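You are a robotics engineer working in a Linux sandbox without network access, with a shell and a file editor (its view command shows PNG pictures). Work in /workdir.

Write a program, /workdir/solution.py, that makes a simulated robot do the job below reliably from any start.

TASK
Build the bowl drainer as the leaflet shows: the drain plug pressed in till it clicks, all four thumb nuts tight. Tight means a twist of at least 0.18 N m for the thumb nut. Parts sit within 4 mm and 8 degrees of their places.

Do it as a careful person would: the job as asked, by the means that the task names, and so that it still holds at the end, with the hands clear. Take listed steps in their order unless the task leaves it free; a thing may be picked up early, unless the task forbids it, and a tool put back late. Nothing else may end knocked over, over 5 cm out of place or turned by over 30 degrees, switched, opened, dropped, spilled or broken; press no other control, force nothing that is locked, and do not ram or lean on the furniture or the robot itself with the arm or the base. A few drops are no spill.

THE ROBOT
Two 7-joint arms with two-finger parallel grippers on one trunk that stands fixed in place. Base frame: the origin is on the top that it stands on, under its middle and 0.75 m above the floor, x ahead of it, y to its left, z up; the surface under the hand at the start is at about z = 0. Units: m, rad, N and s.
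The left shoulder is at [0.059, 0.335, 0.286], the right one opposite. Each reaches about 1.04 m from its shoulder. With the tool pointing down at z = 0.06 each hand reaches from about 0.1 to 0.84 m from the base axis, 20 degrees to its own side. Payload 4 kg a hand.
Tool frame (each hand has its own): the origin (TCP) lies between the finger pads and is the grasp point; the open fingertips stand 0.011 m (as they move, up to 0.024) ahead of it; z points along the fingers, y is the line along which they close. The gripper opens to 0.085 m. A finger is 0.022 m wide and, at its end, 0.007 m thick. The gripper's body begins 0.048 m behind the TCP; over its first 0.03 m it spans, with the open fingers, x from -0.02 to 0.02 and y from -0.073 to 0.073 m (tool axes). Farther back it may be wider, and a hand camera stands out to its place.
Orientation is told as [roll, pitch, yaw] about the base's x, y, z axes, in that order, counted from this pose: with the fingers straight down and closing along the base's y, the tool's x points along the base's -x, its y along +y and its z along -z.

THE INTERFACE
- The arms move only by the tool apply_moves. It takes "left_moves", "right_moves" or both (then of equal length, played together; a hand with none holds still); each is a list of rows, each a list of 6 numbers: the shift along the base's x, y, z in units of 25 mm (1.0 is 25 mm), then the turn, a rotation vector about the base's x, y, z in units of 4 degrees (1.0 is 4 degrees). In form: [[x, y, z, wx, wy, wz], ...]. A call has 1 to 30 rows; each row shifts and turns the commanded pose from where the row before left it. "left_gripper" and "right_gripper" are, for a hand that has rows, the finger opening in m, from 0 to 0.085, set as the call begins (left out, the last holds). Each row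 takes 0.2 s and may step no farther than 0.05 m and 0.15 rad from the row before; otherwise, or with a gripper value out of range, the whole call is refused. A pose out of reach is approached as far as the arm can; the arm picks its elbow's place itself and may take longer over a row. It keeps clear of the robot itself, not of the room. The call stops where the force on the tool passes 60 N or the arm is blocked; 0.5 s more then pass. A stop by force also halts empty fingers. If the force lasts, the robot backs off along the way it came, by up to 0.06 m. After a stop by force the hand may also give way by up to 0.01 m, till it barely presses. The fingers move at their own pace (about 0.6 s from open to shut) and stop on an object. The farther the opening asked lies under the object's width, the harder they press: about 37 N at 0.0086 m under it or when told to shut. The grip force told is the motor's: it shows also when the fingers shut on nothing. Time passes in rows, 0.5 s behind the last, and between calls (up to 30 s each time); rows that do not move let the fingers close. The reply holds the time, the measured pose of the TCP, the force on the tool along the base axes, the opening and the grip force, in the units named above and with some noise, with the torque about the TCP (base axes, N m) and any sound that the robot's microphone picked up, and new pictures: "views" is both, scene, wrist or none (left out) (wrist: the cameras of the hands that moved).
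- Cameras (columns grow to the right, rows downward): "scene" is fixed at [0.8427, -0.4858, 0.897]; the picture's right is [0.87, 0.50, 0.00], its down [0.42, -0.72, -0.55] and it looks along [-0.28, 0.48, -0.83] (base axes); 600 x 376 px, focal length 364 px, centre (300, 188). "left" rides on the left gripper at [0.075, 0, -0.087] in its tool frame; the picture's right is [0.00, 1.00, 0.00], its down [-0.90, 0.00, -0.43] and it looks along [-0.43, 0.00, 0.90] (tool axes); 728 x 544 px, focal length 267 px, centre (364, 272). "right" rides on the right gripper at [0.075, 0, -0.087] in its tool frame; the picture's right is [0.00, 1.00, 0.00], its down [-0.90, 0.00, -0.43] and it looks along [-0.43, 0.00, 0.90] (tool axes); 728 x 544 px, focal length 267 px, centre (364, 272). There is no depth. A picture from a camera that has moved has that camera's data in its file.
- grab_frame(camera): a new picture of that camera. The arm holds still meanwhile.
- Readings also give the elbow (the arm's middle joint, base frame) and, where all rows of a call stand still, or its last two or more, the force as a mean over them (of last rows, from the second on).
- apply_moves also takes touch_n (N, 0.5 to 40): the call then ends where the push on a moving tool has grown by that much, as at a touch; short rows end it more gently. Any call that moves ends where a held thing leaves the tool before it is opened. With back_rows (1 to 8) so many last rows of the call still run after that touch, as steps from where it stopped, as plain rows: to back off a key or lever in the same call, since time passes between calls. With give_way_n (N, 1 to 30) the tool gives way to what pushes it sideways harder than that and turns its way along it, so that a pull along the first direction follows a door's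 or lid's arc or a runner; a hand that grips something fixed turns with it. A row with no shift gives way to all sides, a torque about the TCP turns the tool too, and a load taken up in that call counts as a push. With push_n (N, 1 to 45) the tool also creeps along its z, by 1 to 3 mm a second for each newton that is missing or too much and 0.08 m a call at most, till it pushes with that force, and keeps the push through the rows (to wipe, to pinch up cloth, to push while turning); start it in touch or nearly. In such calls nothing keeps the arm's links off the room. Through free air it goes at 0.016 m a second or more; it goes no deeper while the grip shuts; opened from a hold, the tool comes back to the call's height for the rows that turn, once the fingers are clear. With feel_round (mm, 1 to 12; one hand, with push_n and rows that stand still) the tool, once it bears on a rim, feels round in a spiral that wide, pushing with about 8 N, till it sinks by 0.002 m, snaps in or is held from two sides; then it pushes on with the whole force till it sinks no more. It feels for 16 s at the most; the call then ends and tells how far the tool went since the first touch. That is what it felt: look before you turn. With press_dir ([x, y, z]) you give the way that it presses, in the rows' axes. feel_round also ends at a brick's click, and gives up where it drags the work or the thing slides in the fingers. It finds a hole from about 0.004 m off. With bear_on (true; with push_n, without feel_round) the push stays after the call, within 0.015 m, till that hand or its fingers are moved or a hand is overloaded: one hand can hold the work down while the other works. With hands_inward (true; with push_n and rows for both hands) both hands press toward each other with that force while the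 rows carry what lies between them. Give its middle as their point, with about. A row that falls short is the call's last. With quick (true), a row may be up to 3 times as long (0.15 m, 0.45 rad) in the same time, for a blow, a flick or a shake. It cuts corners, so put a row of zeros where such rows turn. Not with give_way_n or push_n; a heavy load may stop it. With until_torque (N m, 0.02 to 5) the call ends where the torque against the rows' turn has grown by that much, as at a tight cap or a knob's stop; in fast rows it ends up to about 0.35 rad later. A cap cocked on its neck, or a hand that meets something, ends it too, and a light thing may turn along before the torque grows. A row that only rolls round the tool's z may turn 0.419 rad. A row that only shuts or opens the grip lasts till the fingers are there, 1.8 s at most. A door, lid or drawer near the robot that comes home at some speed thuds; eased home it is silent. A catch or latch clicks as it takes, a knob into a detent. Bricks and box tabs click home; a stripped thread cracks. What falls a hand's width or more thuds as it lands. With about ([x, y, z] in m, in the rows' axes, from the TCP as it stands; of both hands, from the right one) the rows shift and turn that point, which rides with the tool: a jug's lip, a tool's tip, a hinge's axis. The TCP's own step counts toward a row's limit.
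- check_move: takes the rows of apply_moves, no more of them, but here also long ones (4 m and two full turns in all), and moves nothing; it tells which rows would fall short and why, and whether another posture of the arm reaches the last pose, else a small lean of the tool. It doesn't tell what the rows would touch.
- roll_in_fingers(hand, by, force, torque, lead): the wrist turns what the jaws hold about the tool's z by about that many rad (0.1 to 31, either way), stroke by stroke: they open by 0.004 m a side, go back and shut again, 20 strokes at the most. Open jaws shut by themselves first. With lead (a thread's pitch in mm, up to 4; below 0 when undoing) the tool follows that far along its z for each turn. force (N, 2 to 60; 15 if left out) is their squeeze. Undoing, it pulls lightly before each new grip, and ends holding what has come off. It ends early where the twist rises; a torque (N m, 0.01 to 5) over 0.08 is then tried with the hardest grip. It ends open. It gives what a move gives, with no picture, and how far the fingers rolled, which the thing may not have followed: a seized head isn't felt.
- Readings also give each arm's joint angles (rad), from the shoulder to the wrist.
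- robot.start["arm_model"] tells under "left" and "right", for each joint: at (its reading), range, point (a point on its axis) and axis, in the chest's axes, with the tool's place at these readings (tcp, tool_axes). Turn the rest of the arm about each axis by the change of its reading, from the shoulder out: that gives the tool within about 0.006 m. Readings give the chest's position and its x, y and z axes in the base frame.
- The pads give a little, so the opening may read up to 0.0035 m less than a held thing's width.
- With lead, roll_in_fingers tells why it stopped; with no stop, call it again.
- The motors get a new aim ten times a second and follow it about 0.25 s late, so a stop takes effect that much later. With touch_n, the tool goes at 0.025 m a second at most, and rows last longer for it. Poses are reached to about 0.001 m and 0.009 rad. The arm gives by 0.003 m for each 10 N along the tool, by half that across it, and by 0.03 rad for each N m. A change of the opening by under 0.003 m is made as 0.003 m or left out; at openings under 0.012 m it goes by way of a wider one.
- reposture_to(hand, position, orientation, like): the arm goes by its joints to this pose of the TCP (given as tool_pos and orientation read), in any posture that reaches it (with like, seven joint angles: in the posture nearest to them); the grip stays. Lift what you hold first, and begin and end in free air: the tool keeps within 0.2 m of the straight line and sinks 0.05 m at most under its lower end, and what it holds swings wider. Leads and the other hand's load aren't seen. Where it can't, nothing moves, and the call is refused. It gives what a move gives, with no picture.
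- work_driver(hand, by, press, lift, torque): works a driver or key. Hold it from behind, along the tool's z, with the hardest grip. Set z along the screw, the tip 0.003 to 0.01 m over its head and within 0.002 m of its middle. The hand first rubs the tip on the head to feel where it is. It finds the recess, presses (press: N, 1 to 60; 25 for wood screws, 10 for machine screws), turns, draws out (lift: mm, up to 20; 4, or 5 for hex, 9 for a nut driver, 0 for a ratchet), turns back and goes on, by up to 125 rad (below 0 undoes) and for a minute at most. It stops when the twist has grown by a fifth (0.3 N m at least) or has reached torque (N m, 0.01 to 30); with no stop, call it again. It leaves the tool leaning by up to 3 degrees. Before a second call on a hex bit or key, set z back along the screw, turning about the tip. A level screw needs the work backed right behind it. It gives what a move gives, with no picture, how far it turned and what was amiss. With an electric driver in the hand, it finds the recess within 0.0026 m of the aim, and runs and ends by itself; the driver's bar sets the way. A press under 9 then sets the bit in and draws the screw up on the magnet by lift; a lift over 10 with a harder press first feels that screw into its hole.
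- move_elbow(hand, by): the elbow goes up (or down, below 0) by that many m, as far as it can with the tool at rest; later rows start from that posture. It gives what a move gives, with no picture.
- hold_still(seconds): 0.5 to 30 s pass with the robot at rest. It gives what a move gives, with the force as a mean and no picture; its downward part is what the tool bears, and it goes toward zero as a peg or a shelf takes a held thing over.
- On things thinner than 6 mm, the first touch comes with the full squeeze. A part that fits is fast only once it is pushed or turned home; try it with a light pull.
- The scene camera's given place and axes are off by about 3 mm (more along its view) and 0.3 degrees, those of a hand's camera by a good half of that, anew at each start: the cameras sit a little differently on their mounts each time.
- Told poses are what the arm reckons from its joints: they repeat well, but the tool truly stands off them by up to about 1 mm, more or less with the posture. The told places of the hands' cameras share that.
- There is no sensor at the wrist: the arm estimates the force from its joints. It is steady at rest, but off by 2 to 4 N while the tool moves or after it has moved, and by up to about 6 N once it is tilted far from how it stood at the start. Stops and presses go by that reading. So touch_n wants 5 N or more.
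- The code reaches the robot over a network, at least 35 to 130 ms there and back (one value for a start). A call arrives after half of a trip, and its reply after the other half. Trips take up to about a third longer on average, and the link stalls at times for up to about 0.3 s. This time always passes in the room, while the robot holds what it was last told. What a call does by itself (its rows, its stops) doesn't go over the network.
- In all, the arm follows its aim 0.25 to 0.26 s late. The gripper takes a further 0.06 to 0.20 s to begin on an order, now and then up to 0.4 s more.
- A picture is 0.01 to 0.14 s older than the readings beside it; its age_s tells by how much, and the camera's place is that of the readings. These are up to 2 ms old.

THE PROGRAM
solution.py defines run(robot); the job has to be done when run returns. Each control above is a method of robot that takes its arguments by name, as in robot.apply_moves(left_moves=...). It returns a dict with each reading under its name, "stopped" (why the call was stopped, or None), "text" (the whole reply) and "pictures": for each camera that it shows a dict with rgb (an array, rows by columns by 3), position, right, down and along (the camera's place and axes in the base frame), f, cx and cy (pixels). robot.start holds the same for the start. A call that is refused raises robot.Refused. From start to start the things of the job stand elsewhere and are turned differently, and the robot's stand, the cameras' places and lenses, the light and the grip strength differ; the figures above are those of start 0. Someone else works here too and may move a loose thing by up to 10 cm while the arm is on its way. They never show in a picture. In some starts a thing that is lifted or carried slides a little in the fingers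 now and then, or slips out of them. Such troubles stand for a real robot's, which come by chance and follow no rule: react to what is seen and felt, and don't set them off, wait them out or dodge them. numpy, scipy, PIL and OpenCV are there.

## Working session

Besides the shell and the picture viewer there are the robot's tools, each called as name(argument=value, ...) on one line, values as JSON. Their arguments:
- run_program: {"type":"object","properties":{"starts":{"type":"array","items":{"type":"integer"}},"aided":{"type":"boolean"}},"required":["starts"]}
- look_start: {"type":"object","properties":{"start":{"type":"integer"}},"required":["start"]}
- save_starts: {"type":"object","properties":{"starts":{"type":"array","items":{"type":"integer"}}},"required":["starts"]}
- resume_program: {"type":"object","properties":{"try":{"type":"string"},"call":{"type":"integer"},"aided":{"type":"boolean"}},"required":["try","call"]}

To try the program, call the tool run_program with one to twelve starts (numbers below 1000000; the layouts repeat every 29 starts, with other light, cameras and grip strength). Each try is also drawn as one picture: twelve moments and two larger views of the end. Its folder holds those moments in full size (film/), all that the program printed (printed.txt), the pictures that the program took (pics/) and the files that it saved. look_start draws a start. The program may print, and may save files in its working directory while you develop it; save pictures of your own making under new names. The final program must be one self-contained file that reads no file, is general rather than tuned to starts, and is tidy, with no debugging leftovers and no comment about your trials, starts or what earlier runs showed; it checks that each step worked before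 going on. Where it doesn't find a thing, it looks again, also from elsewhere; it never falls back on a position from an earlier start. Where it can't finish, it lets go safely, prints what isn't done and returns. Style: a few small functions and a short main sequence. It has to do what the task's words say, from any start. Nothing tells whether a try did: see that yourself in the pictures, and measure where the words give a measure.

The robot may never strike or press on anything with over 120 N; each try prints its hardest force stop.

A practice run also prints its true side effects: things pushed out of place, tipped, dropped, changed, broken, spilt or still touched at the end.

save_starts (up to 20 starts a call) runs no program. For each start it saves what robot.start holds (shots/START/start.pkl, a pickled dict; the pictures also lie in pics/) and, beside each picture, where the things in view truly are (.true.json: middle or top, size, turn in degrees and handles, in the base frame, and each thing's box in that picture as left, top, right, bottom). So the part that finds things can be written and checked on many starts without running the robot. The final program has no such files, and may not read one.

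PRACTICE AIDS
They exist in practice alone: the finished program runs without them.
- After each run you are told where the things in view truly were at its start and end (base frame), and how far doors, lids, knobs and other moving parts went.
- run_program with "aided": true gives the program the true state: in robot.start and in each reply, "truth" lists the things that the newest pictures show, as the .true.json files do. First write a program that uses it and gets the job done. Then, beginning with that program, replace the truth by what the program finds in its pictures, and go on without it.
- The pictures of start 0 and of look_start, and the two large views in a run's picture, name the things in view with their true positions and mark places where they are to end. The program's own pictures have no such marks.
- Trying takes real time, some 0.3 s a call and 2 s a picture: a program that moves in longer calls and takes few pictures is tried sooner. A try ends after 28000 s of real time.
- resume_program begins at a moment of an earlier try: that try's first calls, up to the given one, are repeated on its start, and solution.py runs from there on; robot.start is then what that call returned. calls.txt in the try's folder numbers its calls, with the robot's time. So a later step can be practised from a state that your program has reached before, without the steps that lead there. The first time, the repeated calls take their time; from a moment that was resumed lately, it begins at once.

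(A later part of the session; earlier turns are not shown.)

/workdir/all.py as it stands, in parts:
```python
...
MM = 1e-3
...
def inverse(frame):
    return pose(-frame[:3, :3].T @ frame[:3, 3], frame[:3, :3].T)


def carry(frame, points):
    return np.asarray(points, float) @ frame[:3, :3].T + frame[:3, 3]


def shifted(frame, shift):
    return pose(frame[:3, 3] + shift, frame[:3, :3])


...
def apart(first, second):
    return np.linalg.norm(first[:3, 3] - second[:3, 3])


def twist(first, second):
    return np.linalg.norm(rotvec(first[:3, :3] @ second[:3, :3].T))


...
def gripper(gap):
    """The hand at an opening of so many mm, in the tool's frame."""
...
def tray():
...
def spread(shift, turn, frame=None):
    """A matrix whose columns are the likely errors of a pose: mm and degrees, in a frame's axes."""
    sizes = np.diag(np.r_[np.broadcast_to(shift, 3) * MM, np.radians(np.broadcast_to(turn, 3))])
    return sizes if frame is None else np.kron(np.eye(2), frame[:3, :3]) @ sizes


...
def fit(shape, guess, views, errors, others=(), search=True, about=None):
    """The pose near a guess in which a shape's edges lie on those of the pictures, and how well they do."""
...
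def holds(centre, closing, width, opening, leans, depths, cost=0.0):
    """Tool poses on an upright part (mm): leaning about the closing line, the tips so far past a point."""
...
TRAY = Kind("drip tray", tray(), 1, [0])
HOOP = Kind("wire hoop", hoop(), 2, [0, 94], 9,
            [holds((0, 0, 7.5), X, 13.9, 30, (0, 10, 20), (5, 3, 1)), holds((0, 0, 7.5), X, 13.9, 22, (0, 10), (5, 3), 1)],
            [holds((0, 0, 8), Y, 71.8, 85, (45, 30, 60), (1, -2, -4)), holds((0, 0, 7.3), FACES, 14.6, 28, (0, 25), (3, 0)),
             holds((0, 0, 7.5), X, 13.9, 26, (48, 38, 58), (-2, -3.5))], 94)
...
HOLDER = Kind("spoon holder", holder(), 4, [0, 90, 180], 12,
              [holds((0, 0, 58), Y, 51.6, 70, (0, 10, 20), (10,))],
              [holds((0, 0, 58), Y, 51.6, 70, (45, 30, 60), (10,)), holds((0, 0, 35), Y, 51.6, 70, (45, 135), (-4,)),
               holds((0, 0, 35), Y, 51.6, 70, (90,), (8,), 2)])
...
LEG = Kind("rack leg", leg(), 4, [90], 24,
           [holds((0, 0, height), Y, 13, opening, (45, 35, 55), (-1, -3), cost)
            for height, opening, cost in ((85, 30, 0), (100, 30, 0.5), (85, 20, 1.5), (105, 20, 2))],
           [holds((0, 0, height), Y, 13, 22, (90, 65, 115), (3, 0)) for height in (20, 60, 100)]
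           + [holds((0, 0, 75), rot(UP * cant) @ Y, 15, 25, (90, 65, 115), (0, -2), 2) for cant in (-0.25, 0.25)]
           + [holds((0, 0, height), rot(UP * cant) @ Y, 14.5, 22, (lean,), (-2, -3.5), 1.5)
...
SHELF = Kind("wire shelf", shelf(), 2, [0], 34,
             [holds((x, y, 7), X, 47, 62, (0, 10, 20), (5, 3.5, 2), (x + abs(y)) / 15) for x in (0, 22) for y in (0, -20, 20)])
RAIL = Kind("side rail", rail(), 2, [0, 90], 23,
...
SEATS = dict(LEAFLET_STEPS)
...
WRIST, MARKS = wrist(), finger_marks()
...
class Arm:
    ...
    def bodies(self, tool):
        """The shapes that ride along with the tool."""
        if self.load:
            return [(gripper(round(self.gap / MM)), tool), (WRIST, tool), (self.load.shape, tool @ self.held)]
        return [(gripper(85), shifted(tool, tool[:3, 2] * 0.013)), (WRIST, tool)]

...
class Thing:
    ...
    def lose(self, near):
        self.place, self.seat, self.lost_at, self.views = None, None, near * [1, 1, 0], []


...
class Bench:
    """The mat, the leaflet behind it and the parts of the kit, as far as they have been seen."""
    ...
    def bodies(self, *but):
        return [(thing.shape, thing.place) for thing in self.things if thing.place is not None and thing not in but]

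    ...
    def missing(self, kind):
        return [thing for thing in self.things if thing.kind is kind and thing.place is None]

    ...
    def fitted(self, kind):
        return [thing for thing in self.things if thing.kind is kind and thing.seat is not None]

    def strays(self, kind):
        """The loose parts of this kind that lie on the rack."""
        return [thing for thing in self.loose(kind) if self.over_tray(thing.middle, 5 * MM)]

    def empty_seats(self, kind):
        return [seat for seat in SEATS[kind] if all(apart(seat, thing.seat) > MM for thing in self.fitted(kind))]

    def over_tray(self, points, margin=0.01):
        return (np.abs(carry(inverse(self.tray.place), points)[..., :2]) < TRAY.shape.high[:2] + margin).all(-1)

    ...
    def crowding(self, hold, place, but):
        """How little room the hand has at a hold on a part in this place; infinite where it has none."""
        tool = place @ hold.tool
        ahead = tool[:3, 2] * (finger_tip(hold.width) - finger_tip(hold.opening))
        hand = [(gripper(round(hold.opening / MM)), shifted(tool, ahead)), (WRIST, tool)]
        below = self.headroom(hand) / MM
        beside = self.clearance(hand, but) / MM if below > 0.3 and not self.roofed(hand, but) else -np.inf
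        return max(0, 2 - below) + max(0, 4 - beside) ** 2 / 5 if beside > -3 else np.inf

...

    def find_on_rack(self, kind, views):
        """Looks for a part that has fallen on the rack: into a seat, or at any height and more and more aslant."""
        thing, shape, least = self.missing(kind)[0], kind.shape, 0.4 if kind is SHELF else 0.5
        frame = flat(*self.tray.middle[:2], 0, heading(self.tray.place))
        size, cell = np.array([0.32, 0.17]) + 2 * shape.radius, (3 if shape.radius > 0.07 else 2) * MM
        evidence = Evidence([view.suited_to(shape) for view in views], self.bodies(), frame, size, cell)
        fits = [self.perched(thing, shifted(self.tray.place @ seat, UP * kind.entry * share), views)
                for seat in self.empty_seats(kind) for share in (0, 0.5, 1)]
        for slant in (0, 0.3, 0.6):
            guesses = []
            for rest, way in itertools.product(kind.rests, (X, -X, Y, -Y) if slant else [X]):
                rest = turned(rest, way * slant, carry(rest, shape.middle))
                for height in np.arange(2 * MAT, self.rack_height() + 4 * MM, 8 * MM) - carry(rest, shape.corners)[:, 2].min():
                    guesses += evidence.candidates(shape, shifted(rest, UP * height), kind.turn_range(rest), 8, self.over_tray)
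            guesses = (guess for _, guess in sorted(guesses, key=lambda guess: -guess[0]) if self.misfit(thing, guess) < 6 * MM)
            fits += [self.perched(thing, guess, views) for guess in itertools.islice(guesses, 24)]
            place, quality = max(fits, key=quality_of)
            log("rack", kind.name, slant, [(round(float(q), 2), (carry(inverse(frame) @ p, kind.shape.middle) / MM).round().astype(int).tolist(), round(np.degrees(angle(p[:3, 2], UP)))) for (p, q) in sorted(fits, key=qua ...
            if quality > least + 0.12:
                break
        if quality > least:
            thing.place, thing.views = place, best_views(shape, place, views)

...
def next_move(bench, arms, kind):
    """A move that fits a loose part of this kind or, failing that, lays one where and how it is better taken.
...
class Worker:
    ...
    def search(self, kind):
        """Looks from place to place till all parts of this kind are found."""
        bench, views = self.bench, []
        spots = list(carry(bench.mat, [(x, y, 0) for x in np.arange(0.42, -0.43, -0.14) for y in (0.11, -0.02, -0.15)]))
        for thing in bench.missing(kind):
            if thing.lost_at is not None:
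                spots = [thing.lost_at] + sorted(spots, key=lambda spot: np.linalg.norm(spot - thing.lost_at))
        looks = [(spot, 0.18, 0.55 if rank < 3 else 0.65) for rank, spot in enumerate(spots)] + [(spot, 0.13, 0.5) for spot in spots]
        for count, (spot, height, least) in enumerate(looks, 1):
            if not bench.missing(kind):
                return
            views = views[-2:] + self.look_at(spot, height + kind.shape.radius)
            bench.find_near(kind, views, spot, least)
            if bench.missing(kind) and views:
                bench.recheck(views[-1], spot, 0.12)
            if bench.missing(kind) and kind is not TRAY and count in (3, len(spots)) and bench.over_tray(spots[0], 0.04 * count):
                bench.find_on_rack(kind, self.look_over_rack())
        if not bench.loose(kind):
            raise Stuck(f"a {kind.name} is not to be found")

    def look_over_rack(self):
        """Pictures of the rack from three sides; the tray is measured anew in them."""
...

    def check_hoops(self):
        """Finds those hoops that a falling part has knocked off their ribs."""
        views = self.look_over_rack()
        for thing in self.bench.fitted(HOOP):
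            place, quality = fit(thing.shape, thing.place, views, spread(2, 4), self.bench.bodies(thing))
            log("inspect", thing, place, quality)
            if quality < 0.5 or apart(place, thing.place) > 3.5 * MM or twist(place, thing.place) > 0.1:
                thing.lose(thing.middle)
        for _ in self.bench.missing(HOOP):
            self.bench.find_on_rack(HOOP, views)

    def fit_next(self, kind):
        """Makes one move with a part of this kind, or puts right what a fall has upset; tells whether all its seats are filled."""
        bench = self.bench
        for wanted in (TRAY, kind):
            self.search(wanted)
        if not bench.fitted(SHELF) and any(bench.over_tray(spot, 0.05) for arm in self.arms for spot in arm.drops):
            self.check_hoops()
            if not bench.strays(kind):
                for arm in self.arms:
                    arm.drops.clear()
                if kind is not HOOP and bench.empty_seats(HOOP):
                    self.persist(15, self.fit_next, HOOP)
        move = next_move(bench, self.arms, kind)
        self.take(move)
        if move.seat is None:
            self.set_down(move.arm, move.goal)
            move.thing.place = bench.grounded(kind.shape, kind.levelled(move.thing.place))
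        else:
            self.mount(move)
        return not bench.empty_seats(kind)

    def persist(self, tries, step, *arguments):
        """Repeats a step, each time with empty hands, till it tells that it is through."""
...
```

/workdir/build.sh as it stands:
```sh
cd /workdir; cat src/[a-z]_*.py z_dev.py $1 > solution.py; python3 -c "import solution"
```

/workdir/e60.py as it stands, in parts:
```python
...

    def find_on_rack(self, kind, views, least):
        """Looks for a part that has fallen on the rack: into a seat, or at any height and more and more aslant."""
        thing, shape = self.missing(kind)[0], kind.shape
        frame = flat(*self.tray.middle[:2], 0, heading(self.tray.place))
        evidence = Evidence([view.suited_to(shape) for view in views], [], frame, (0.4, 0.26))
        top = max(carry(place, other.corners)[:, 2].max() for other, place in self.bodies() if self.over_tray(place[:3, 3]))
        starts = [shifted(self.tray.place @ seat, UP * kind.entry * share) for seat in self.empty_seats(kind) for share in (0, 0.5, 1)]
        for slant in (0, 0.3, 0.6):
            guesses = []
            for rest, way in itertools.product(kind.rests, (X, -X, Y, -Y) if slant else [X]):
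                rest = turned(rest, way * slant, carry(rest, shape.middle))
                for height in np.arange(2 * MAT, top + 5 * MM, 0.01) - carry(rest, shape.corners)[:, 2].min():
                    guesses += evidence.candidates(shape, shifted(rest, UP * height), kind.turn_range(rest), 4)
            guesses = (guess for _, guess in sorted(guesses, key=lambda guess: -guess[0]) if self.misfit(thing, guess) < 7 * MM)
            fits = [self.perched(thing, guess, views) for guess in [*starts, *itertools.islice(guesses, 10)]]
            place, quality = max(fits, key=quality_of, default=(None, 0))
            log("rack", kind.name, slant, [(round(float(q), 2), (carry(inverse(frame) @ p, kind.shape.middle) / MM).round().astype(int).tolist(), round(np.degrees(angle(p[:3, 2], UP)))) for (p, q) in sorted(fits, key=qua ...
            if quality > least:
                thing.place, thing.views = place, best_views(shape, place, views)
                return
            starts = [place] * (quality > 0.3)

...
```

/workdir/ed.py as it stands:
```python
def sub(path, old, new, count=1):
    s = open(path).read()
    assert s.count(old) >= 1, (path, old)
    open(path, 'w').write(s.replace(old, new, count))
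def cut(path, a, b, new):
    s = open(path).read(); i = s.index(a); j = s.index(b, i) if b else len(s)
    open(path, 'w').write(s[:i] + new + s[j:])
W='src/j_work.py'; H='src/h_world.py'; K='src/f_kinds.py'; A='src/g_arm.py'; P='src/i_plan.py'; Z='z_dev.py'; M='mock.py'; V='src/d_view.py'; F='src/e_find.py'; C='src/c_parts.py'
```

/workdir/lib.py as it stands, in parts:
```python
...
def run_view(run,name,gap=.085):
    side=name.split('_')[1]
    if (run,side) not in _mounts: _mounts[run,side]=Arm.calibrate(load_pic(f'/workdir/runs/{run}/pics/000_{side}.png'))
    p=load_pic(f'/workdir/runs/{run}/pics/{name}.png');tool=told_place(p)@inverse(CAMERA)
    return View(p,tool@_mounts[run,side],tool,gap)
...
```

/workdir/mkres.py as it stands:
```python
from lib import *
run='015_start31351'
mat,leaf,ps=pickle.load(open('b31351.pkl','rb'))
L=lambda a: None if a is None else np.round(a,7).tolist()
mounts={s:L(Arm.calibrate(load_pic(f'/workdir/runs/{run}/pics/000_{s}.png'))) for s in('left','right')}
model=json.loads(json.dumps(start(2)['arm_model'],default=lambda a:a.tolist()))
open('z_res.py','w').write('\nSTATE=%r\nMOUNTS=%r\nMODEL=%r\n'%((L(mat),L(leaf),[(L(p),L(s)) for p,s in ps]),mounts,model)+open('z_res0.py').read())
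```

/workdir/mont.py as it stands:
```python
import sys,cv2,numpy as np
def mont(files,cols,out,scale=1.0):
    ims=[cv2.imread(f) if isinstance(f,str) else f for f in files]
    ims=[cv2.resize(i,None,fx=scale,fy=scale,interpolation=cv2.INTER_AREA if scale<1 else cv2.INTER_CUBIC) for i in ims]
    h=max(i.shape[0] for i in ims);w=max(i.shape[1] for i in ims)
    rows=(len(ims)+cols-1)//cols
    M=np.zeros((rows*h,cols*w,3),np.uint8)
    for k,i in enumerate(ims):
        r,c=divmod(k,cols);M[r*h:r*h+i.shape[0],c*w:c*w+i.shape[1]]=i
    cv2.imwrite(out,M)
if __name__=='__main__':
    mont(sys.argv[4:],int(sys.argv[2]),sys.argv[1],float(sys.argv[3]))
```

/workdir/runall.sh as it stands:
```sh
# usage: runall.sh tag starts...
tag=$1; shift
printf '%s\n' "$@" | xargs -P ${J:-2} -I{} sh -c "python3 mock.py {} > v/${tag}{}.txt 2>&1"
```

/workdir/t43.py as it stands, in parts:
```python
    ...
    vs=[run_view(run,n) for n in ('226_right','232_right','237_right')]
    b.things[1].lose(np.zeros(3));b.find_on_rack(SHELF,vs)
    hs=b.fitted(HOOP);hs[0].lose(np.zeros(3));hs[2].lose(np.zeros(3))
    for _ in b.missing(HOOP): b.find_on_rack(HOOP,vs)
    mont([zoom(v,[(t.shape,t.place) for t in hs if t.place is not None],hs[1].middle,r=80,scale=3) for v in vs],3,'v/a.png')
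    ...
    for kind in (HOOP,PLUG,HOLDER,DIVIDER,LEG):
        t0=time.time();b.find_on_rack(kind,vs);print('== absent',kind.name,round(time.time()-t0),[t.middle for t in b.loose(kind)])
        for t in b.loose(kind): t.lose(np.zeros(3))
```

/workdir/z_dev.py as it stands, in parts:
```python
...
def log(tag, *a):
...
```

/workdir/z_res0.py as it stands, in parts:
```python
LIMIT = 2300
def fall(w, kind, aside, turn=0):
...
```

```bash
cd /workdir && cp -r src src_bak_0725 && cat > e70.py <<'EOF'
from ed import *
sub(H,'''        hand = [(gripper(round(hold.opening / MM)), shifted(tool, ahead)), (WRIST, tool)]
        below =''','''        hand = [(gripper(round(hold.opening / MM)), shifted(tool, ahead)), (WRIST, tool)]
        if but[0].kind is SHELF:  # a hoop may stand between its wires, in the way of the closing fingers
            hand.append((gripper(round(hold.width / MM)), tool))
        below =''')
sub(H,'def find_on_rack(self, kind, views):','def find_on_rack(self, kind, views, least):')
sub(H,'thing, shape, least = self.missing(kind)[0], kind.shape, 0.4 if kind is SHELF else 0.5','thing, shape = self.missing(kind)[0], kind.shape')
sub(H,'if quality > least + 0.12:','if quality > 0.62:')
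sub(K,'''(x + abs(y)) / 15) for x in (0, 22) for y in (0, -20, 20)])''','''(x + abs(y)) / 15) for x in (0, 22) for y in (0, -20, 20)],
             [holds((x, y, 7), X, 25, 37, (0, 10), (5, 3.5), 1.5 + (x + abs(y)) / 15) for x in (11, 33) for y in (0, -20, 20)])''')
sub(W,'bench.find_on_rack(kind, self.look_over_rack())','bench.find_on_rack(kind, self.look_over_rack(), 0.57 if count == 3 else 0.47)')
cut(W,'    def check_hoops(self):','        move = next_move(bench, self.arms, kind)','''    def check_hoops(self):
        """Finds out which hoops sit on their ribs after a fall, and looks for the others."""
        bench, views = self.bench, self.look_over_rack()
        for thing in bench.fitted(HOOP) + bench.strays(HOOP):
            thing.lose(thing.middle)
        for seat in SEATS[HOOP]:
            home = bench.tray.place @ seat
            place, quality = fit(HOOP.shape, home, views, spread(2, 4), bench.bodies())
            log("hoop", round(float(quality), 2), round(apart(place, home) / MM, 1), round(twist(place, home), 3))
            if bench.missing(HOOP) and quality > 0.38 and apart(place, home) < 3.5 * MM and twist(place, home) < 0.1:
                thing = bench.missing(HOOP)[0]
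                thing.place, thing.seat = home, seat
        for _ in bench.missing(HOOP):
            bench.find_on_rack(HOOP, views, 0.5)

    def fit_next(self, kind):
        """Makes one move with a part of this kind, or puts right what a fall has upset; tells whether all its seats are filled."""
        bench = self.bench
        for wanted in (TRAY, kind):
            self.search(wanted)
        if not bench.fitted(SHELF) and any(bench.over_tray(spot, 0.05) for arm in self.arms for spot in arm.drops):
            self.check_hoops()
            if kind is HOOP or not bench.strays(kind):
                for arm in self.arms:
                    arm.drops.clear()
                if kind is not HOOP and bench.empty_seats(HOOP):
                    self.persist(15, self.fit_next, HOOP)
                return not bench.empty_seats(kind)
''')
EOF
python3 e70.py && grep -n "crowding(" src/*.py && grep -n "def log" -A45 z_dev.py | cut -c1-200 && sed -i 's/b.find_on_rack(SHELF,vs)/b.find_on_rack(SHELF,vs,.5)/; s/b.find_on_rack(HOOP,vs)/b.find_on_rack(HOOP,vs,.5)/; s/b.find_on_rack(kind,vs)/b.find_on_rack(kind,vs,.5)/' t43.py && time python3 t43.py a | cut -c1-200
```

```text
src/h_world.py:167:    def crowding(self, hold, place, but):
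src/i_plan.py:29:        take_cost, take = cheapest(takes, lambda cost, thing, place: (cost + bench.crowding(hold, place, [thing]), (thing, place)))
src/i_plan.py:32:        put_cost, put = cheapest(puts, lambda cost, seat, place: (cost + bench.crowding(release, place, take[:1]), (place, seat)))
src/j_work.py:201:        worse = self.bench.crowding(hold, thing.place, [thing]) - self.bench.crowding(hold, move.start, [thing])
15:def log(tag, *a):
16-    w = REC["worker"]
17-    if tag in ("relocate", "tray", "inspect"):
18-        thing, place, q = a
19-        print("  ", tag, thing.kind.name, "q%.2f" % q, delta(place, thing.place), true_err(thing.kind, place))
20-    elif tag == "load":
21-        arm, fits = a
22-        for place, q in fits:
23-            print("   load q%.2f" % q, delta(place, arm.tool @ arm.gripped, arm.tool), true_err(arm.load.kind, place))
24-    elif tag in ("lowered", "felt", "pressed", "stroke", "short"):
25-        arm, home = a
26-        print("  ", tag, delta(arm.tool, home), "F", np.array(REC["r"][arm.side + "_force"]), "M", (np.array(REC["r"].get(arm.side + "_moment", [0] * 3)) * 1000).round(), "gap %.1f j7 %.2f" % (arm.
27-    else:
28-        print("  ", tag, *a)
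29-def joints_text(k, r):
30-    side = k.get("hand") or ("left" if "left_moves" in k else "right")
31-    w = REC["worker"]
32-    if getattr(w, "arms", None) is None or "chest axes" not in r: return ""
33-    arm = w.arms[side == "right"]; tool = pose(r[side + "_tool_pos"], Rotation.from_euler("xyz", r[side + "_orientation"]).as_matrix() @ DOWN)
34-    up, fore = arm.links(tool); way = unit(up + fore); e = np.array(r[side + "_elbow"]) - arm.shoulder; e -= way * (e @ way); u = up - way * (up @ way)
35-    return "@ p%s q%s sw%.0f lee%.0f" % (np.round(tool[:3, 3] / MM).astype(int).tolist(), np.round(r[side + "_joint angles"], 2).tolist(), np.degrees(np.arctan2(np.cross(u, e) @ way, u @ e)), min(a
36-class Spy:
37-    def __init__(s, robot):
38-        s.r = robot; s.start = robot.start; s.Refused = robot.Refused; s.n = 0; s.last = time.time(); s.sim = 0; s.real = 0; s.pics = 0
39-        REC["truth"] = robot.start.get("truth", [])
40-    def __getattr__(s, name):
41-        def call(**k):
42-            t = time.time(); think = t - s.last
43-            if t - REC["t0"] > LIMIT: raise SystemError
44-            try: r = getattr(s.r, name)(**k)
45-            except s.Refused as e:
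46-                print("REFUSED", name, {a: b for a, b in k.items() if "moves" not in a}, e); s.last = time.time()
47-                rows = k.get("left_moves") or k.get("right_moves")
48-                if not rows or "push_n" in k or np.abs(np.array(rows)[:, 3:]).max() < 2.2: raise
49-                print("rows", np.round(rows[:4], 4).tolist())
50-                r = s.r.apply_moves(quick=True, **k)
51-            REC["r"] = r; s.n += 1; s.last = time.time(); s.real += s.last - t; s.pics += len(r.get("pictures", {}))
52-            if r.get("pictures") and "truth" in r: REC["truth"] = r["truth"]
53-            known = ("time_s", "left_", "right_", "chest")
54-            extra = " | ".join(l for l in r["text"].split("\n") if l.strip() and not l.startswith(known) and ".png" not in l and "joints allow" not in l and not l.startswith("stopped in row"))
55-            print("#%d t%.1f [%.1f+%.1fs] %s" % (s.n, r.get("time_s", 0), think, s.last - t, name[:5]),
56-                  {a: (len(b) if "moves" in a else round(b, 4) if isinstance(b, float) else b) for a, b in k.items() if a not in ("like", "orientation", "position", "press_dir")}, (r.get("stopped")
57-            return r
58-        return call
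59-_init = Worker.__init__
60-def _new_init(self, robot):
rack wire shelf 0 [(0.66, [-27, 2, 37], 4), (0.24, [43, 57, 118], 1), (0.23, [37, 51, 133], 11), (0.21, [-42, 59, 124], 4)]
rack wire hoop 0 [(0.7, [6, 0, 49], 19), (0.7, [6, 0, 48], 18), (0.64, [-84, 0, 48], 7), (0.64, [-84, 0, 48], 7)]
rack wire hoop 0 [(0.64, [-84, 0, 48], 7), (0.64, [-84, 0, 48], 7), (0.64, [-83, 0, 48], 7), (0.6, [16, 72, 55], 11)]
plan wire shelf 11.19 right relay
[ 22.         -20.          26.60998077] 4.480292
real	2m54.553s
user	2m50.768s
sys	0m0.375s
```

```bash
cd /workdir && sed -n 44,221p src/g_arm.py
```

```text
class Arm:
    """One arm with its gripper and camera.

    load is the part that it carries, source where that came from and grip the opening on it. In the tool's
    frame, gripped is the part's pose as it was taken, held as it was last seen, and level the bench's lie then.
    ledge holds points along the leaflet's top, over which the upper arm has to pass, give is how far
    the last push has left the arm's aim under the tool, and drops lists where a load has fallen from.
    """

    def __init__(self, robot, side):
        self.robot, self.side, self.shunned, self.drops, self.clicks, self.ledge, self.give = robot, side, [], [], 0, None, 0.0
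        self.load = self.source = self.grip = self.gripped = self.held = self.level = None
        model, start = robot.start["arm_model"][side], robot.start
        points, axes, tool_axes = (np.array(model[key]) for key in ("point", "axis", "tool_axes"))
        self.shoulder = points[1] + start["chest position"]
        self.upper, self.fore = (np.linalg.norm(points[k + 2] - points[k]) for k in (1, 3))
        self.hand = np.linalg.norm(points[5] - model["tcp"])
        hinge = tool_axes @ np.cross(points[5] - points[3], tool_axes[2])
        self.swivel, self.spin = np.sign(axes[0][2]), -np.sign(axes[6] @ tool_axes[2])
        self.roll_zero = model["at"][6] - self.spin * np.arctan2(hinge[1], hinge[0])
        self.parking = pose(self.shoulder * [1, 1, 0] + [0.35, 0.28 * np.sign(self.shoulder[1]), HIGH], DOWN)
        self.mount = self.calibrate(start["pictures"][side])
        self.note(start)

    @staticmethod
    def calibrate(picture):
        """The camera's true place on the hand, from where the open fingers stand in its picture."""
        marks, quality = fit(MARKS, np.eye(4), [View(picture, CAMERA)], spread(2.5, 0.15), about=CAMERA[:3, 3])
        return inverse(marks) @ CAMERA if quality > 0.6 else CAMERA

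    def note(self, reply):
        """Takes this arm's readings, and its picture if there is one, from a reply; gives the reason for a stop."""
        self.gap, self.joints, self.elbow = (reply[f"{self.side}_{name}"] for name in ("finger_gap", "joint angles", "elbow"))
        turn = Rotation.from_euler("xyz", reply[self.side + "_orientation"]).as_matrix() @ DOWN
        picture, stopped = reply.get("pictures", {}).get(self.side), reply.get("stopped") or ""
        self.tool = pose(reply[self.side + "_tool_pos"], told_place(picture)[:3, :3] @ CAMERA[:3, :3].T if picture else turn)
        self.view = picture and View(picture, self.tool @ self.mount, self.tool, self.gap)
        self.clicks += any(sound in reply.get("text", "") for sound in ("click", "snap"))
        if self.load and ("left the tool" in stopped or self.gap < max(self.grip - 6 * MM, self.grip / 3)):
            thing, self.load = self.load, None
            thing.lose(self.tool[:3, 3])
            self.drops.append(thing.lost_at)
            raise Trouble(f"the {thing.kind.name} slipped out of the fingers")
        return stopped

    def load_up(self, thing, hold):
        """Takes note of a part that the fingers have just closed on; they have centred it and set it square."""
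        miss = inverse(self.tool) @ thing.place @ hold.tool
        self.gripped = self.held = pose(miss[:3, 3] * [1, 0, 1], rot(Y * rotvec(miss))) @ inverse(hold.tool)
        self.load, self.source, self.grip = thing, thing.place, self.gap
        thing.place, thing.views, thing.refuted = None, [], []
        self.level = inverse(self.tool) @ plumb(UP, self.tool)

    def bodies(self, tool):
        """The shapes that ride along with the tool."""
        if self.load:
            return [(gripper(round(self.gap / MM)), tool), (WRIST, tool), (self.load.shape, tool @ self.held)]
        return [(gripper(85), shifted(tool, tool[:3, 2] * 0.013)), (WRIST, tool)]

    def reach(self, tool):
        """From the shoulder to the wrist."""
        return tool[:3, 3] - self.hand * tool[:3, 2] - self.shoulder

    def links(self, tool):
        """With the elbow up: the upper arm and the forearm, as vectors."""
        reach = self.reach(tool)
        distance = np.sqrt(reach @ reach)
        way = reach / distance
        along = min(1.0, max(-1.0, (self.upper ** 2 - self.fore ** 2 + distance ** 2) / (2 * distance * self.upper)))
        upper = self.upper * (way * along + (UP - way * way[2]) * np.sqrt((1 - along ** 2) / (1.0001 - way[2] ** 2)))
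        return upper, reach - upper

    def posture(self, tool):
        """With the elbow up: the wrist's distance from the shoulder, its bend, and the last joint's angle."""
        upper, fore = self.links(tool)
        x, y, z = fore @ tool[:3, :3]
        roll = self.roll_zero + self.spin * np.arctan2(-x, y)
        return np.linalg.norm(upper + fore), np.arctan2(np.hypot(x, y), z), (roll + np.pi) % (2 * np.pi) - np.pi

    def leeway(self, tool):
        """How far the upper arm's axis stays from the leaflet."""
        if self.ledge is None:
            return np.inf
        way, points = self.links(tool)[0] / self.upper, self.ledge - self.shoulder
        return np.linalg.norm(points - np.clip(points @ way, 0.05, self.upper)[:, None] * way, axis=1).min()

    def wrist_strain(self, tool):
        """How near the wrist comes to standing straight or bending upward, where the joints would swing round."""
        upper, fore = self.links(tool)
        across, ahead = unit(np.cross(upper, fore)), tool[:3, 2]
        slew = np.arctan2(abs(ahead @ across), ahead @ np.cross(across, fore) / self.fore)
        return max(0, slew - 1.2) / 0.15 + max(0, 0.55 - angle(ahead, fore)) / 0.1

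    def strain(self, tool):
        """How awkward a pose is for this arm; infinite where it is out of reach."""
        distance, bend, roll = self.posture(tool)
        if not (0.26 < distance < 0.715 and bend < 1.92 and abs(roll) < 2.9 and tool[2, 2] < -0.4):
            return np.inf
        leeway, wrist, from_other_arm = self.leeway(tool), self.wrist_strain(tool), self.reach(tool) + 2 * self.shoulder * Y
        if leeway < 0.064 or wrist > 4.2 or np.hypot(*from_other_arm[:2]) < 0.21 or apart(self.within_reach(tool), tool) > MM:
            return np.inf
        return (max(0, distance - 0.66) / 0.03 + max(0, 0.33 - distance) / 0.04 + max(0, 0.095 - leeway) / 0.006
                + max(0, 0.076 - leeway) / MM + max(0, bend - 1.7) / 0.1 + wrist + max(0, abs(roll) - 2.6) / 0.2 + abs(roll) / 20
                + sum(4 for other in self.shunned if np.hypot(*(tool - other)[:2, 3]) < 0.02 and twist(tool, other) < 0.15))

    def within_reach(self, tool):
        """The pose, moved in from beyond arm's length, or out from where the upper arm would lean back."""
        reach = self.reach(tool)
        radius = np.hypot(*reach[:2])
        inner = 0.04 + np.sqrt(max(self.fore ** 2 - (self.upper - reach[2]) ** 2, 0))
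        outer = np.sqrt(max(0.718 ** 2 - reach[2] ** 2, 0.01))
        return shifted(tool, (np.clip(radius, inner, outer) / radius - 1) * reach * [1, 1, 0])

    def sweep(self, goal, posts):
        """The poses from here to a goal by way of some points, turning as the wrist and the last joint allow."""
        corners = np.array([self.tool[:3, 3], *posts, goal[:3, 3]])
        lengths = np.r_[0, np.cumsum(np.linalg.norm(np.diff(corners, axis=0), axis=1) + 1e-6)]

        def poses(upright, rolls=0):
            turns = [self.tool] + between(self.tool, pose(corners[0] + X * lengths[-1], goal[:3, :3]), 0.04, rolls)
            return [pose([np.interp(share * lengths[-1], lengths, line) for line in corners.T],
                         righted(turn, upright * min(1, 3 * share, 3 - 3 * share))[:3, :3])
                    for share, turn in zip(np.linspace(0, 1, len(turns)), turns)]
        upright = min((0, 1), key=lambda upright: max(map(self.wrist_strain, poses(upright))) + 0.3 * upright)
        rolls = np.unwrap([self.joints[6]] + [self.posture(tool)[2] for tool in poses(upright)])
        return poses(upright, self.spin * np.round(rolls[-1] / (2 * np.pi)))

    def follow(self, path, gap=None, look=False, rest=0, **feeling):
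        """Moves through the poses and then stands for some rows; tells whether what it was to feel for ended that."""
        rows = [np.r_[(b - a)[:3, 3] / 0.025, np.degrees(rotvec(b[:3, :3] @ a[:3, :3].T)) / 4].tolist()
                for a, b in zip([self.tool] + path, path)] + [[0.0] * 6] * (rest + look)
        options = {} if gap is None else {self.side + "_gripper": float(np.clip(gap, 0, OPEN))}
        for first in range(0, len(rows), 30):
            if look and first + 30 >= len(rows):
                options["views"] = "wrist"
            stopped = self.note(self.robot.apply_moves(**{self.side + "_moves": rows[first:first + 30]}, **options, **feeling))
            if stopped and (not feeling or "blocked" in stopped):
                self.shunned += [self.tool] + path[-1:]
                raise Trouble(f"the {self.side} arm was stopped: {stopped}")
            if stopped:
                return True
        return False

    def go(self, *goals, step=0.015, **options):
        """Moves in straight lines through the goals."""
        return self.follow([tool for a, b in zip((self.tool,) + goals, goals) for tool in between(a, b, step)], **options)

    def press(self, force, rows, **options):
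        """Pushes straight down with a force."""
        self.give = force * 0.6 * MM
        return self.follow([], rest=rows, push_n=force, press_dir=[0, 0, -1], **options)

    def rise(self, *goals, **options):
        """Moves through the goals, making up for the give of the last push."""
        give, self.give = self.give, 0.0
        self.go(*(shifted(goal, UP * give) for goal in goals), **options)

    def wound_up(self):
        """Whether the upper arm leans back or the wrist has turned over."""
        return self.joints[1] < -0.15 or abs(self.joints[4]) > 2.4 or self.joints[5] < 0.1

    def repose(self, goal):
        """Goes to a pose by the joints, with the elbow up, if there is a way."""
        x, y, _ = self.reach(goal)
        like = [float(self.swivel * np.arctan2(y, x)), 0.5, 0.0, 1.3, 0.0, 1.3, float(self.posture(goal)[2])]
        turn = Rotation.from_matrix(goal[:3, :3] @ DOWN).as_euler("xyz").tolist()
        with contextlib.suppress(self.robot.Refused):
            self.note(self.robot.reposture_to(hand=self.side, position=goal[:3, 3].tolist(), orientation=turn, like=like))

    def lift_elbow(self):
        """Brings the elbow back up where it has sagged to one side."""
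        sag = self.shoulder + self.links(self.tool)[0] - self.elbow
        if np.linalg.norm(sag) > 0.06:
            with contextlib.suppress(self.robot.Refused):
                self.note(self.robot.move_elbow(hand=self.side, by=float(max(sag[2], 0) + 0.01)))

    def at(self, goal, distance=5 * MM, turn=0.05):
        return apart(self.tool, goal) < distance and twist(self.tool, goal) < turn
```

```bash
cd /workdir && cat > t45.py <<'EOF'
from lib import *
import time
run='015_start31351'
b=Bench();b.mat,b.leaflet,ps=pickle.load(open('b31351.pkl','rb'))
for t,(p,s) in zip(b.things,ps): t.place,t.seat=p,s
if not os.path.exists('b31351b.pkl'):
    vs=[run_view(run,n) for n in ('226_right','232_right','237_right')]
    b.things[1].lose(np.zeros(3));b.find_on_rack(SHELF,vs,.5)
    hs=b.fitted(HOOP);hs[0].lose(np.zeros(3));hs[2].lose(np.zeros(3))
    for _ in b.missing(HOOP): b.find_on_rack(HOOP,vs,.5)
    pickle.dump([(t.place,t.seat) for t in b.things],open('b31351b.pkl','wb'))
for t,(p,s) in zip(b.things,pickle.load(open('b31351b.pkl','rb'))): t.place,t.seat=p,s
sh=b.things[1]
for t in b.things:
    if t.kind in (HOOP,LEG,HOLDER): print(t.kind.name,(carry(inverse(sh.place),carry(t.place,[(0,0,0),(0,0,.066)]))/MM).round().tolist())
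t0=time.time();out=[]
for hold in SHELF.all_holds:
    for tw in SHELF.twins:
        c=b.crowding(hold,sh.place@tw,[sh])
        if c<8: out.append((round(c+hold.cost,1),round(c,1),round(hold.width/MM),((tw@hold.tool)[:3,3]/MM).round().tolist(),round(np.degrees(np.arcsin((tw@hold.tool)[1,2])))))
print(time.time()-t0,len(SHELF.all_holds))
for o in sorted(out)[:25]: print(o)
EOF
time python3 t45.py
```

```text
rack wire shelf 0 [(0.66, [-27, 2, 37], 4), (0.24, [43, 57, 118], 1), (0.23, [37, 51, 133], 11), (0.21, [-42, 59, 124], 4)]
rack wire hoop 0 [(0.7, [6, 0, 49], 19), (0.7, [6, 0, 48], 18), (0.64, [-84, 0, 48], 7), (0.64, [-84, 0, 48], 7)]
rack wire hoop 0 [(0.64, [-84, 0, 48], 7), (0.64, [-84, 0, 48], 7), (0.64, [-83, 0, 48], 7), (0.6, [16, 72, 55], 11)]
spoon holder [[-139.0, -59.0, -31.0], [-144.0, -61.0, 35.0]]
wire hoop [[-42.0, -6.0, -18.0], [-26.0, -2.0, 46.0]]
wire hoop [[10.0, 4.0, -19.0], [5.0, 3.0, 47.0]]
wire hoop [[61.0, 14.0, -13.0], [48.0, 11.0, 52.0]]
rack leg [[-81.0, -78.0, -27.0], [-86.0, -79.0, 39.0]]
rack leg [[-105.0, 48.0, -27.0], [-110.0, 46.0, 39.0]]
rack leg [[124.0, -40.0, -11.0], [119.0, -41.0, 55.0]]
rack leg [[101.0, 86.0, -10.0], [96.0, 85.0, 56.0]]
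4.626821279525757 207
(np.float32(7.6), np.float32(3.8), 47, [-22.0, 26.0, 23.0], -20)
(np.float32(7.9), np.float32(3.8), 47, [-22.0, 26.0, 24.0], -20)
(np.float32(8.0), np.float32(4.5), 47, [-22.0, 20.0, 27.0], 0)
(np.float64(8.3), np.float32(2.4), 25, [-33.0, -24.0, 27.0], 10)
(np.float64(8.3), np.float32(2.4), 25, [-33.0, -24.0, 27.0], 10)
(np.float64(8.3), np.float32(2.8), 25, [-33.0, -23.0, 26.0], 10)
(np.float64(8.3), np.float32(2.8), 25, [-33.0, -23.0, 26.0], 10)
(np.float64(8.5), np.float32(3.8), 47, [-22.0, 26.0, 23.0], -20)
(np.float32(8.6), np.float32(4.0), 47, [-22.0, 27.0, 25.0], -20)
(np.float32(8.7), np.float32(5.6), 47, [-22.0, 20.0, 25.0], 0)
(np.float32(8.7), np.float32(5.6), 47, [-22.0, 20.0, 25.0], 0)
(np.float32(8.8), np.float32(5.3), 47, [-22.0, 20.0, 27.0], 0)
(np.float32(8.9), np.float32(5.7), 47, [-22.0, 7.0, 25.0], -20)
(np.float64(9.0), np.float32(3.8), 47, [-22.0, 26.0, 24.0], -20)
(np.float64(9.0), np.float32(5.7), 47, [-22.0, 7.0, 25.0], -20)
(np.float32(9.1), np.float32(5.0), 47, [-22.0, 23.0, 26.0], -10)
(np.float32(9.1), np.float32(5.0), 47, [-22.0, 23.0, 26.0], -10)
(np.float32(9.3), np.float32(5.6), 47, [-22.0, 23.0, 25.0], -10)
(np.float32(9.3), np.float32(5.6), 47, [-22.0, 23.0, 25.0], -10)
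(np.float32(9.3), np.float32(6.6), 47, [-22.0, 3.0, 26.0], -10)
(np.float32(9.3), np.float32(6.6), 47, [-22.0, 3.0, 26.0], -10)
(np.float32(9.4), np.float32(6.1), 47, [-22.0, 23.0, 23.0], -10)
(np.float32(9.4), np.float32(6.1), 47, [-22.0, 23.0, 23.0], -10)
(np.float64(9.6), np.float32(4.0), 47, [-22.0, 27.0, 25.0], -20)
(np.float32(9.8), np.float32(7.0), 47, [-22.0, 6.0, 24.0], -20)
real	0m45.287s
user	0m42.506s
sys	0m0.275s
```

```bash
cd /workdir && cat > e71.py <<'EOF'
from ed import *
sub(K,'''             [holds((x, y, 7), X, 25, 37, (0, 10), (5, 3.5), 1.5 + (x + abs(y)) / 15) for x in (11, 33) for y in (0, -20, 20)])''',
'''             [holds((x, y, 7), X, width, width + 12, (0, 15), (5, 3.5), 2 + x / 30)  # beside any hoops that stand between its wires
              for x, width in ((0, 47), (11, 25), (22, 47), (33, 25)) for y in (-43, 43)])''')
EOF
python3 e71.py; python3 t45.py | head -22; grep -n "def done" -A28 src/b_shape.py; grep -n "def clearance" -A10 src/b_shape.py
```

```text
spoon holder [[-139.0, -59.0, -31.0], [-144.0, -61.0, 35.0]]
wire hoop [[-42.0, -6.0, -18.0], [-26.0, -2.0, 46.0]]
wire hoop [[10.0, 4.0, -19.0], [5.0, 3.0, 47.0]]
wire hoop [[61.0, 14.0, -13.0], [48.0, 11.0, 52.0]]
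rack leg [[-81.0, -78.0, -27.0], [-86.0, -79.0, 39.0]]
rack leg [[-105.0, 48.0, -27.0], [-110.0, 46.0, 39.0]]
rack leg [[124.0, -40.0, -11.0], [119.0, -41.0, 55.0]]
rack leg [[101.0, 86.0, -10.0], [96.0, 85.0, 56.0]]
4.942183971405029 219
(3.1, 0.0, 25, [11.0, -48.0, 25.0], 15)
(3.5, 0.0, 25, [11.0, -48.0, 27.0], 15)
(np.float32(3.5), np.float32(0.1), 47, [22.0, -47.0, 23.0], 15)
(np.float32(3.9), np.float32(0.0), 25, [-33.0, 48.0, 25.0], -15)
(np.float32(3.9), np.float32(0.0), 47, [22.0, -48.0, 24.0], 15)
(np.float32(4.1), np.float32(1.0), 47, [-22.0, -43.0, 25.0], 0)
(np.float32(4.1), np.float32(1.0), 47, [-22.0, -43.0, 25.0], 0)
(np.float32(4.2), np.float32(0.0), 25, [-33.0, 48.0, 27.0], -15)
(np.float32(4.3), np.float32(0.8), 25, [33.0, -43.0, 28.0], 0)
(np.float32(4.3), np.float32(0.8), 25, [33.0, -43.0, 28.0], 0)
(np.float32(4.3), np.float32(1.2), 25, [33.0, -43.0, 26.0], 0)
(np.float32(4.3), np.float32(1.2), 25, [33.0, -43.0, 26.0], 0)
(np.float64(4.4), np.float32(0.0), 25, [-33.0, 48.0, 25.0], -15)
72:    def done(self, spacing=2.5):
73-        """Spreads points along the edges."""
74-        starts, ends, left, right, colour = (np.array(column) for column in zip(*self.edges))
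75-        lengths = np.linalg.norm(ends - starts, axis=1) / MM
76-        counts = np.ceil(lengths / spacing - 0.01).astype(int)
77-        edge = np.repeat(np.arange(len(counts)), counts)
78-        share = np.concatenate([(np.arange(n) + 0.5) / n for n in counts])
79-        self.points = starts[edge] + share[:, None] * (ends - starts)[edge]
80-        self.along, self.colour = unit(ends - starts)[edge], colour[edge]
81-        self.left, self.right = left[edge], right[edge]
82-        self.worth = (np.minimum(1, np.sqrt(20 / lengths)) * lengths / counts / spacing)[edge]
83-        self.sharp = (self.left * self.right).sum(1)
84-        self.sharp = (self.sharp < 0.8) | (self.sharp > 0.9999)
85-        self.corners = np.vstack([corners for _, corners, _ in self.solids])
86-        self.low, self.high = self.corners.min(0), self.corners.max(0)
87-        self.middle, self.walls = (self.low + self.high) / 2, self.solids
88-        cells = np.vstack([self.corners, self.points])
89-        cells = cells[np.unique(np.round(cells / (1.5 * spacing * MM)), axis=0, return_index=True)[1]]
90-        self.probes = np.vstack([cells] + [(corners[::3] + corners.mean(0)) / 2 for _, corners, _ in self.solids])
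91-        self.radius = np.linalg.norm(self.corners - self.middle, axis=1).max()
92-        self.planes = np.vstack([planes for planes, _, _ in self.solids]).astype(np.float32)
93-        self.firsts = np.cumsum([0] + [len(planes) for planes, _, _ in self.solids[:-1]])
94-        return self
95-
96-    def crossings(self, points, rays, margin=-0.1 * MM):
97-        """How far along each ray it enters and leaves each solid (all in the shape's frame)."""
98-        height = self.planes[:, :3] @ points.T.astype(np.float32) + self.planes[:, 3:] - margin
99-        rate = self.planes[:, :3] @ rays.T.astype(np.float32) + 1e-9
100-        crossing = -height / rate
119:    def clearance(self, points):
120-        """About how far each point (in the shape's frame) lies outside the solids."""
121-        height = self.planes[:, :3] @ points.T.astype(np.float32) + self.planes[:, 3:]
122-        return np.maximum.reduceat(height, self.firsts).min(0)
123-
```

```bash
cd /workdir && sed -i 's/^LIMIT = 2300/LIMIT = 2000/' z_res0.py && python3 mkres.py && sh build.sh z_res.py && (J=1 T=drop nohup sh runall.sh p 3 8 12 21 25 > /dev/null 2>&1 &)
```

```text
(no output)
```

resume_program(try="015_start31351", call=186, aided=true)

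```text
start 31351: the program ran to its end; ended at 1171 s after 210 calls; force stops 1, the hardest at 68 N; side effects: none; picture: runs/017_start31351/film.png
truly, at the start (base frame, m): drip tray middle [0.462, -0.05, 0.021], turned 90.0 degrees; wire hoop middle [0.417, 0.155, 0.04], turned 86.0 degrees; wire hoop middle [0.417, 0.205, 0.04], turned 90.0 degrees; wire hoop middle [0.417, 0.255, 0.04], turned 94.0 degrees; rack leg middle [0.572, -0.383, 0.013], turned -85.0 degrees; rack leg middle [0.622, -0.383, 0.013], turned -85.0 degrees; rack leg middle [0.594, -0.178, 0.013], turned -85.0 degrees; rack leg middle [0.642, -0.178, 0.013], turned -85.0 degrees; wire shelf middle [0.429, -0.407, 0.012], turned 64.0 degrees; side rail middle [0.594, 0.02, 0.013], turned 178.0 degrees; side rail middle [0.642, 0.02, 0.013], turned -178.0 degrees; spoon holder middle [0.694, 0.325, 0.039], turned 95.0 degrees; cross divider middle [0.6, 0.271, 0.048], turned -74.0 degrees; drain plug middle [0.6, 0.347, 0.017], turned -19.0 degrees; thumb nut middle [0.49, 0.197, 0.014], turned -13.0 degrees; thumb nut middle [0.57, 0.399, 0.009], turned -98.0 degrees
truly, at the end (base frame, m): drip tray middle [0.524, -0.104, 0.021], turned 81.0 degrees; wire hoop middle [0.519, -0.139, 0.046], turned 81.0 degrees; wire hoop middle [0.51, -0.19, 0.046], turned 81.0 degrees; wire hoop middle [0.527, -0.088, 0.046], turned -100.0 degrees; rack leg middle [0.566, -0.252, 0.089], turned 81.0 degrees; rack leg middle [0.439, -0.233, 0.089], turned 81.0 degrees; rack leg middle [0.598, -0.046, 0.089], turned -99.0 degrees; rack leg middle [0.472, -0.025, 0.089], turned -99.0 degrees; wire shelf middle [0.518, -0.139, 0.138], turned 81.0 degrees; side rail middle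 [0.534, -0.036, 0.151], turned -100.0 degrees; side rail middle [0.505, -0.055, 0.15], turned -94.0 degrees; spoon holder middle [0.509, 0.023, 0.047], turned -9.0 degrees; cross divider middle [0.509, 0.023, 0.058], turned -99.0 degrees; drain plug middle [0.588, 0.01, 0.027], turned -16.0 degrees; thumb nut middle [0.614, 0.086, 0.014], turned 12.0 degrees; thumb nut middle [0.57, 0.399, 0.009], turned -98.0 degrees
ves': 3, 'views': 'wrist'}  stops so far: 1, the hardest at 68 N @ p[529, 21, 212] q[0.61, 0.67, 0.07, 1.2, -0.05, 1.28, -0.17] sw2 lee185
   load q0.68 d[ 0.3 -0.   0.2] r[0.1 0.4 0. ] err [-85.  -65.1 176.8] tilt 0/0
   load q0.73 d[-0.  -0.1  1.7] r[0.3 3.6 0.1] err [-85.7 -64.8 175.3] tilt 3/0
   tray drip tray q0.14 d[ 0.4  0.1 -0.3] r[0.  0.  0.2] err [-58.5  53.6  -0.6] tilt 0/0
#201 t1150.2 [0.2+2.8s] apply {'left_moves': 6}  stops so far: 1, the hardest at 68 N @ p[446, -40, 284] q[0.78, 0.56, 0.02, 1.16, -0.01, 1.41, -0.23] sw-0 lee193
#202 t1151.4 [0.0+2.9s] apply {'left_moves': 3, 'views': 'wrist'}  stops so far: 1, the hardest at 68 N @ p[447, -40, 284] q[0.77, 0.56, 0.02, 1.16, -0.01, 1.41, -0.23] sw-0 lee193
   tray drip tray q0.24 d[ 58.6 -53.    0. ] r[  0.    0.1 170.2] err [-0.3  0.5 -0.2] tilt 0/0
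Once more, as the tray is not to be seen.
DEV STUCK the same step went wrong too often
#203 t1156.7 [0.8+7.3s] apply {'left_moves': 19}  stops so far: 1, the hardest at 68 N @ p[682, 236, 53] q[0.21, 1.01, 0.14, 1.06, -0.13, 1.1, -0.01] sw5 lee179
#204 t1157.9 [0.0+2.6s] apply {'left_moves': 3, 'views': 'wrist'}  stops so far: 1, the hardest at 68 N @ p[681, 237, 53] q[0.2, 1.0, 0.14, 1.06, -0.13, 1.09, -0.01] sw5 lee179
   load q0.74 d[0.4 0.  0.1] r[ 0.1  0.4 -0.1] err [ 66.9 150.9  18. ] tilt 0/0
   load q0.77 d[0.8 0.  0.3] r[ 0.1  2.8 -0.2] err [ 67.  150.9  17.8] tilt 2/0
#205 t1160.2 [0.1+3.1s] apply {'left_moves': 8, 'touch_n': 6}  stops so far: 1, the hardest at 68 N @ p[682, 236, 35] q[0.21, 1.03, 0.13, 1.07, -0.13, 1.06, -0.01] sw5 lee178
#206 t1161.4 [0.0+1.8s] apply {'left_moves': 1, 'left_gripper': 0.0358}  stops so far: 1, the hardest at 68 N @ p[681, 236, 32] q[0.21, 1.03, 0.13, 1.08, -0.13, 1.05, -0.01] sw5 lee177
#207 t1162.8 [0.0+2.4s] apply {'left_moves': 4, 'views': 'wrist'}  stops so far: 1, the hardest at 68 N @ p[681, 235, 53] q[0.21, 1.0, 0.13, 1.07, -0.13, 1.09, -0.02] sw5 lee179
#208 t1168.4 [0.1+4.3s] apply {'left_moves': 24}  stops so far: 1, the hardest at 68 N @ p[410, 615, 360] q[-0.02, 0.46, 1.11, 1.31, -0.41, 1.6, -2.08] sw32 lee226
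#209 t1170.3 [0.0+1.5s] move_ {'hand': 'left', 'by': 0.0349}  stops so far: 1, the hardest at 68 N @ p[410, 616, 360] q[-0.32, 0.35, 0.55, 1.3, -0.18, 1.54, -2.29] sw13 lee226
#210 t1171.3 [0.0+0.8s] apply {'left_moves': 2}  stops so far: 1, the hardest at 68 N @ p[410, 615, 360] q[-0.32, 0.35, 0.56, 1.3, -0.18, 1.54, -2.29] sw13 lee226
END real 1330 in calls 875 calls 210 pics 64
```

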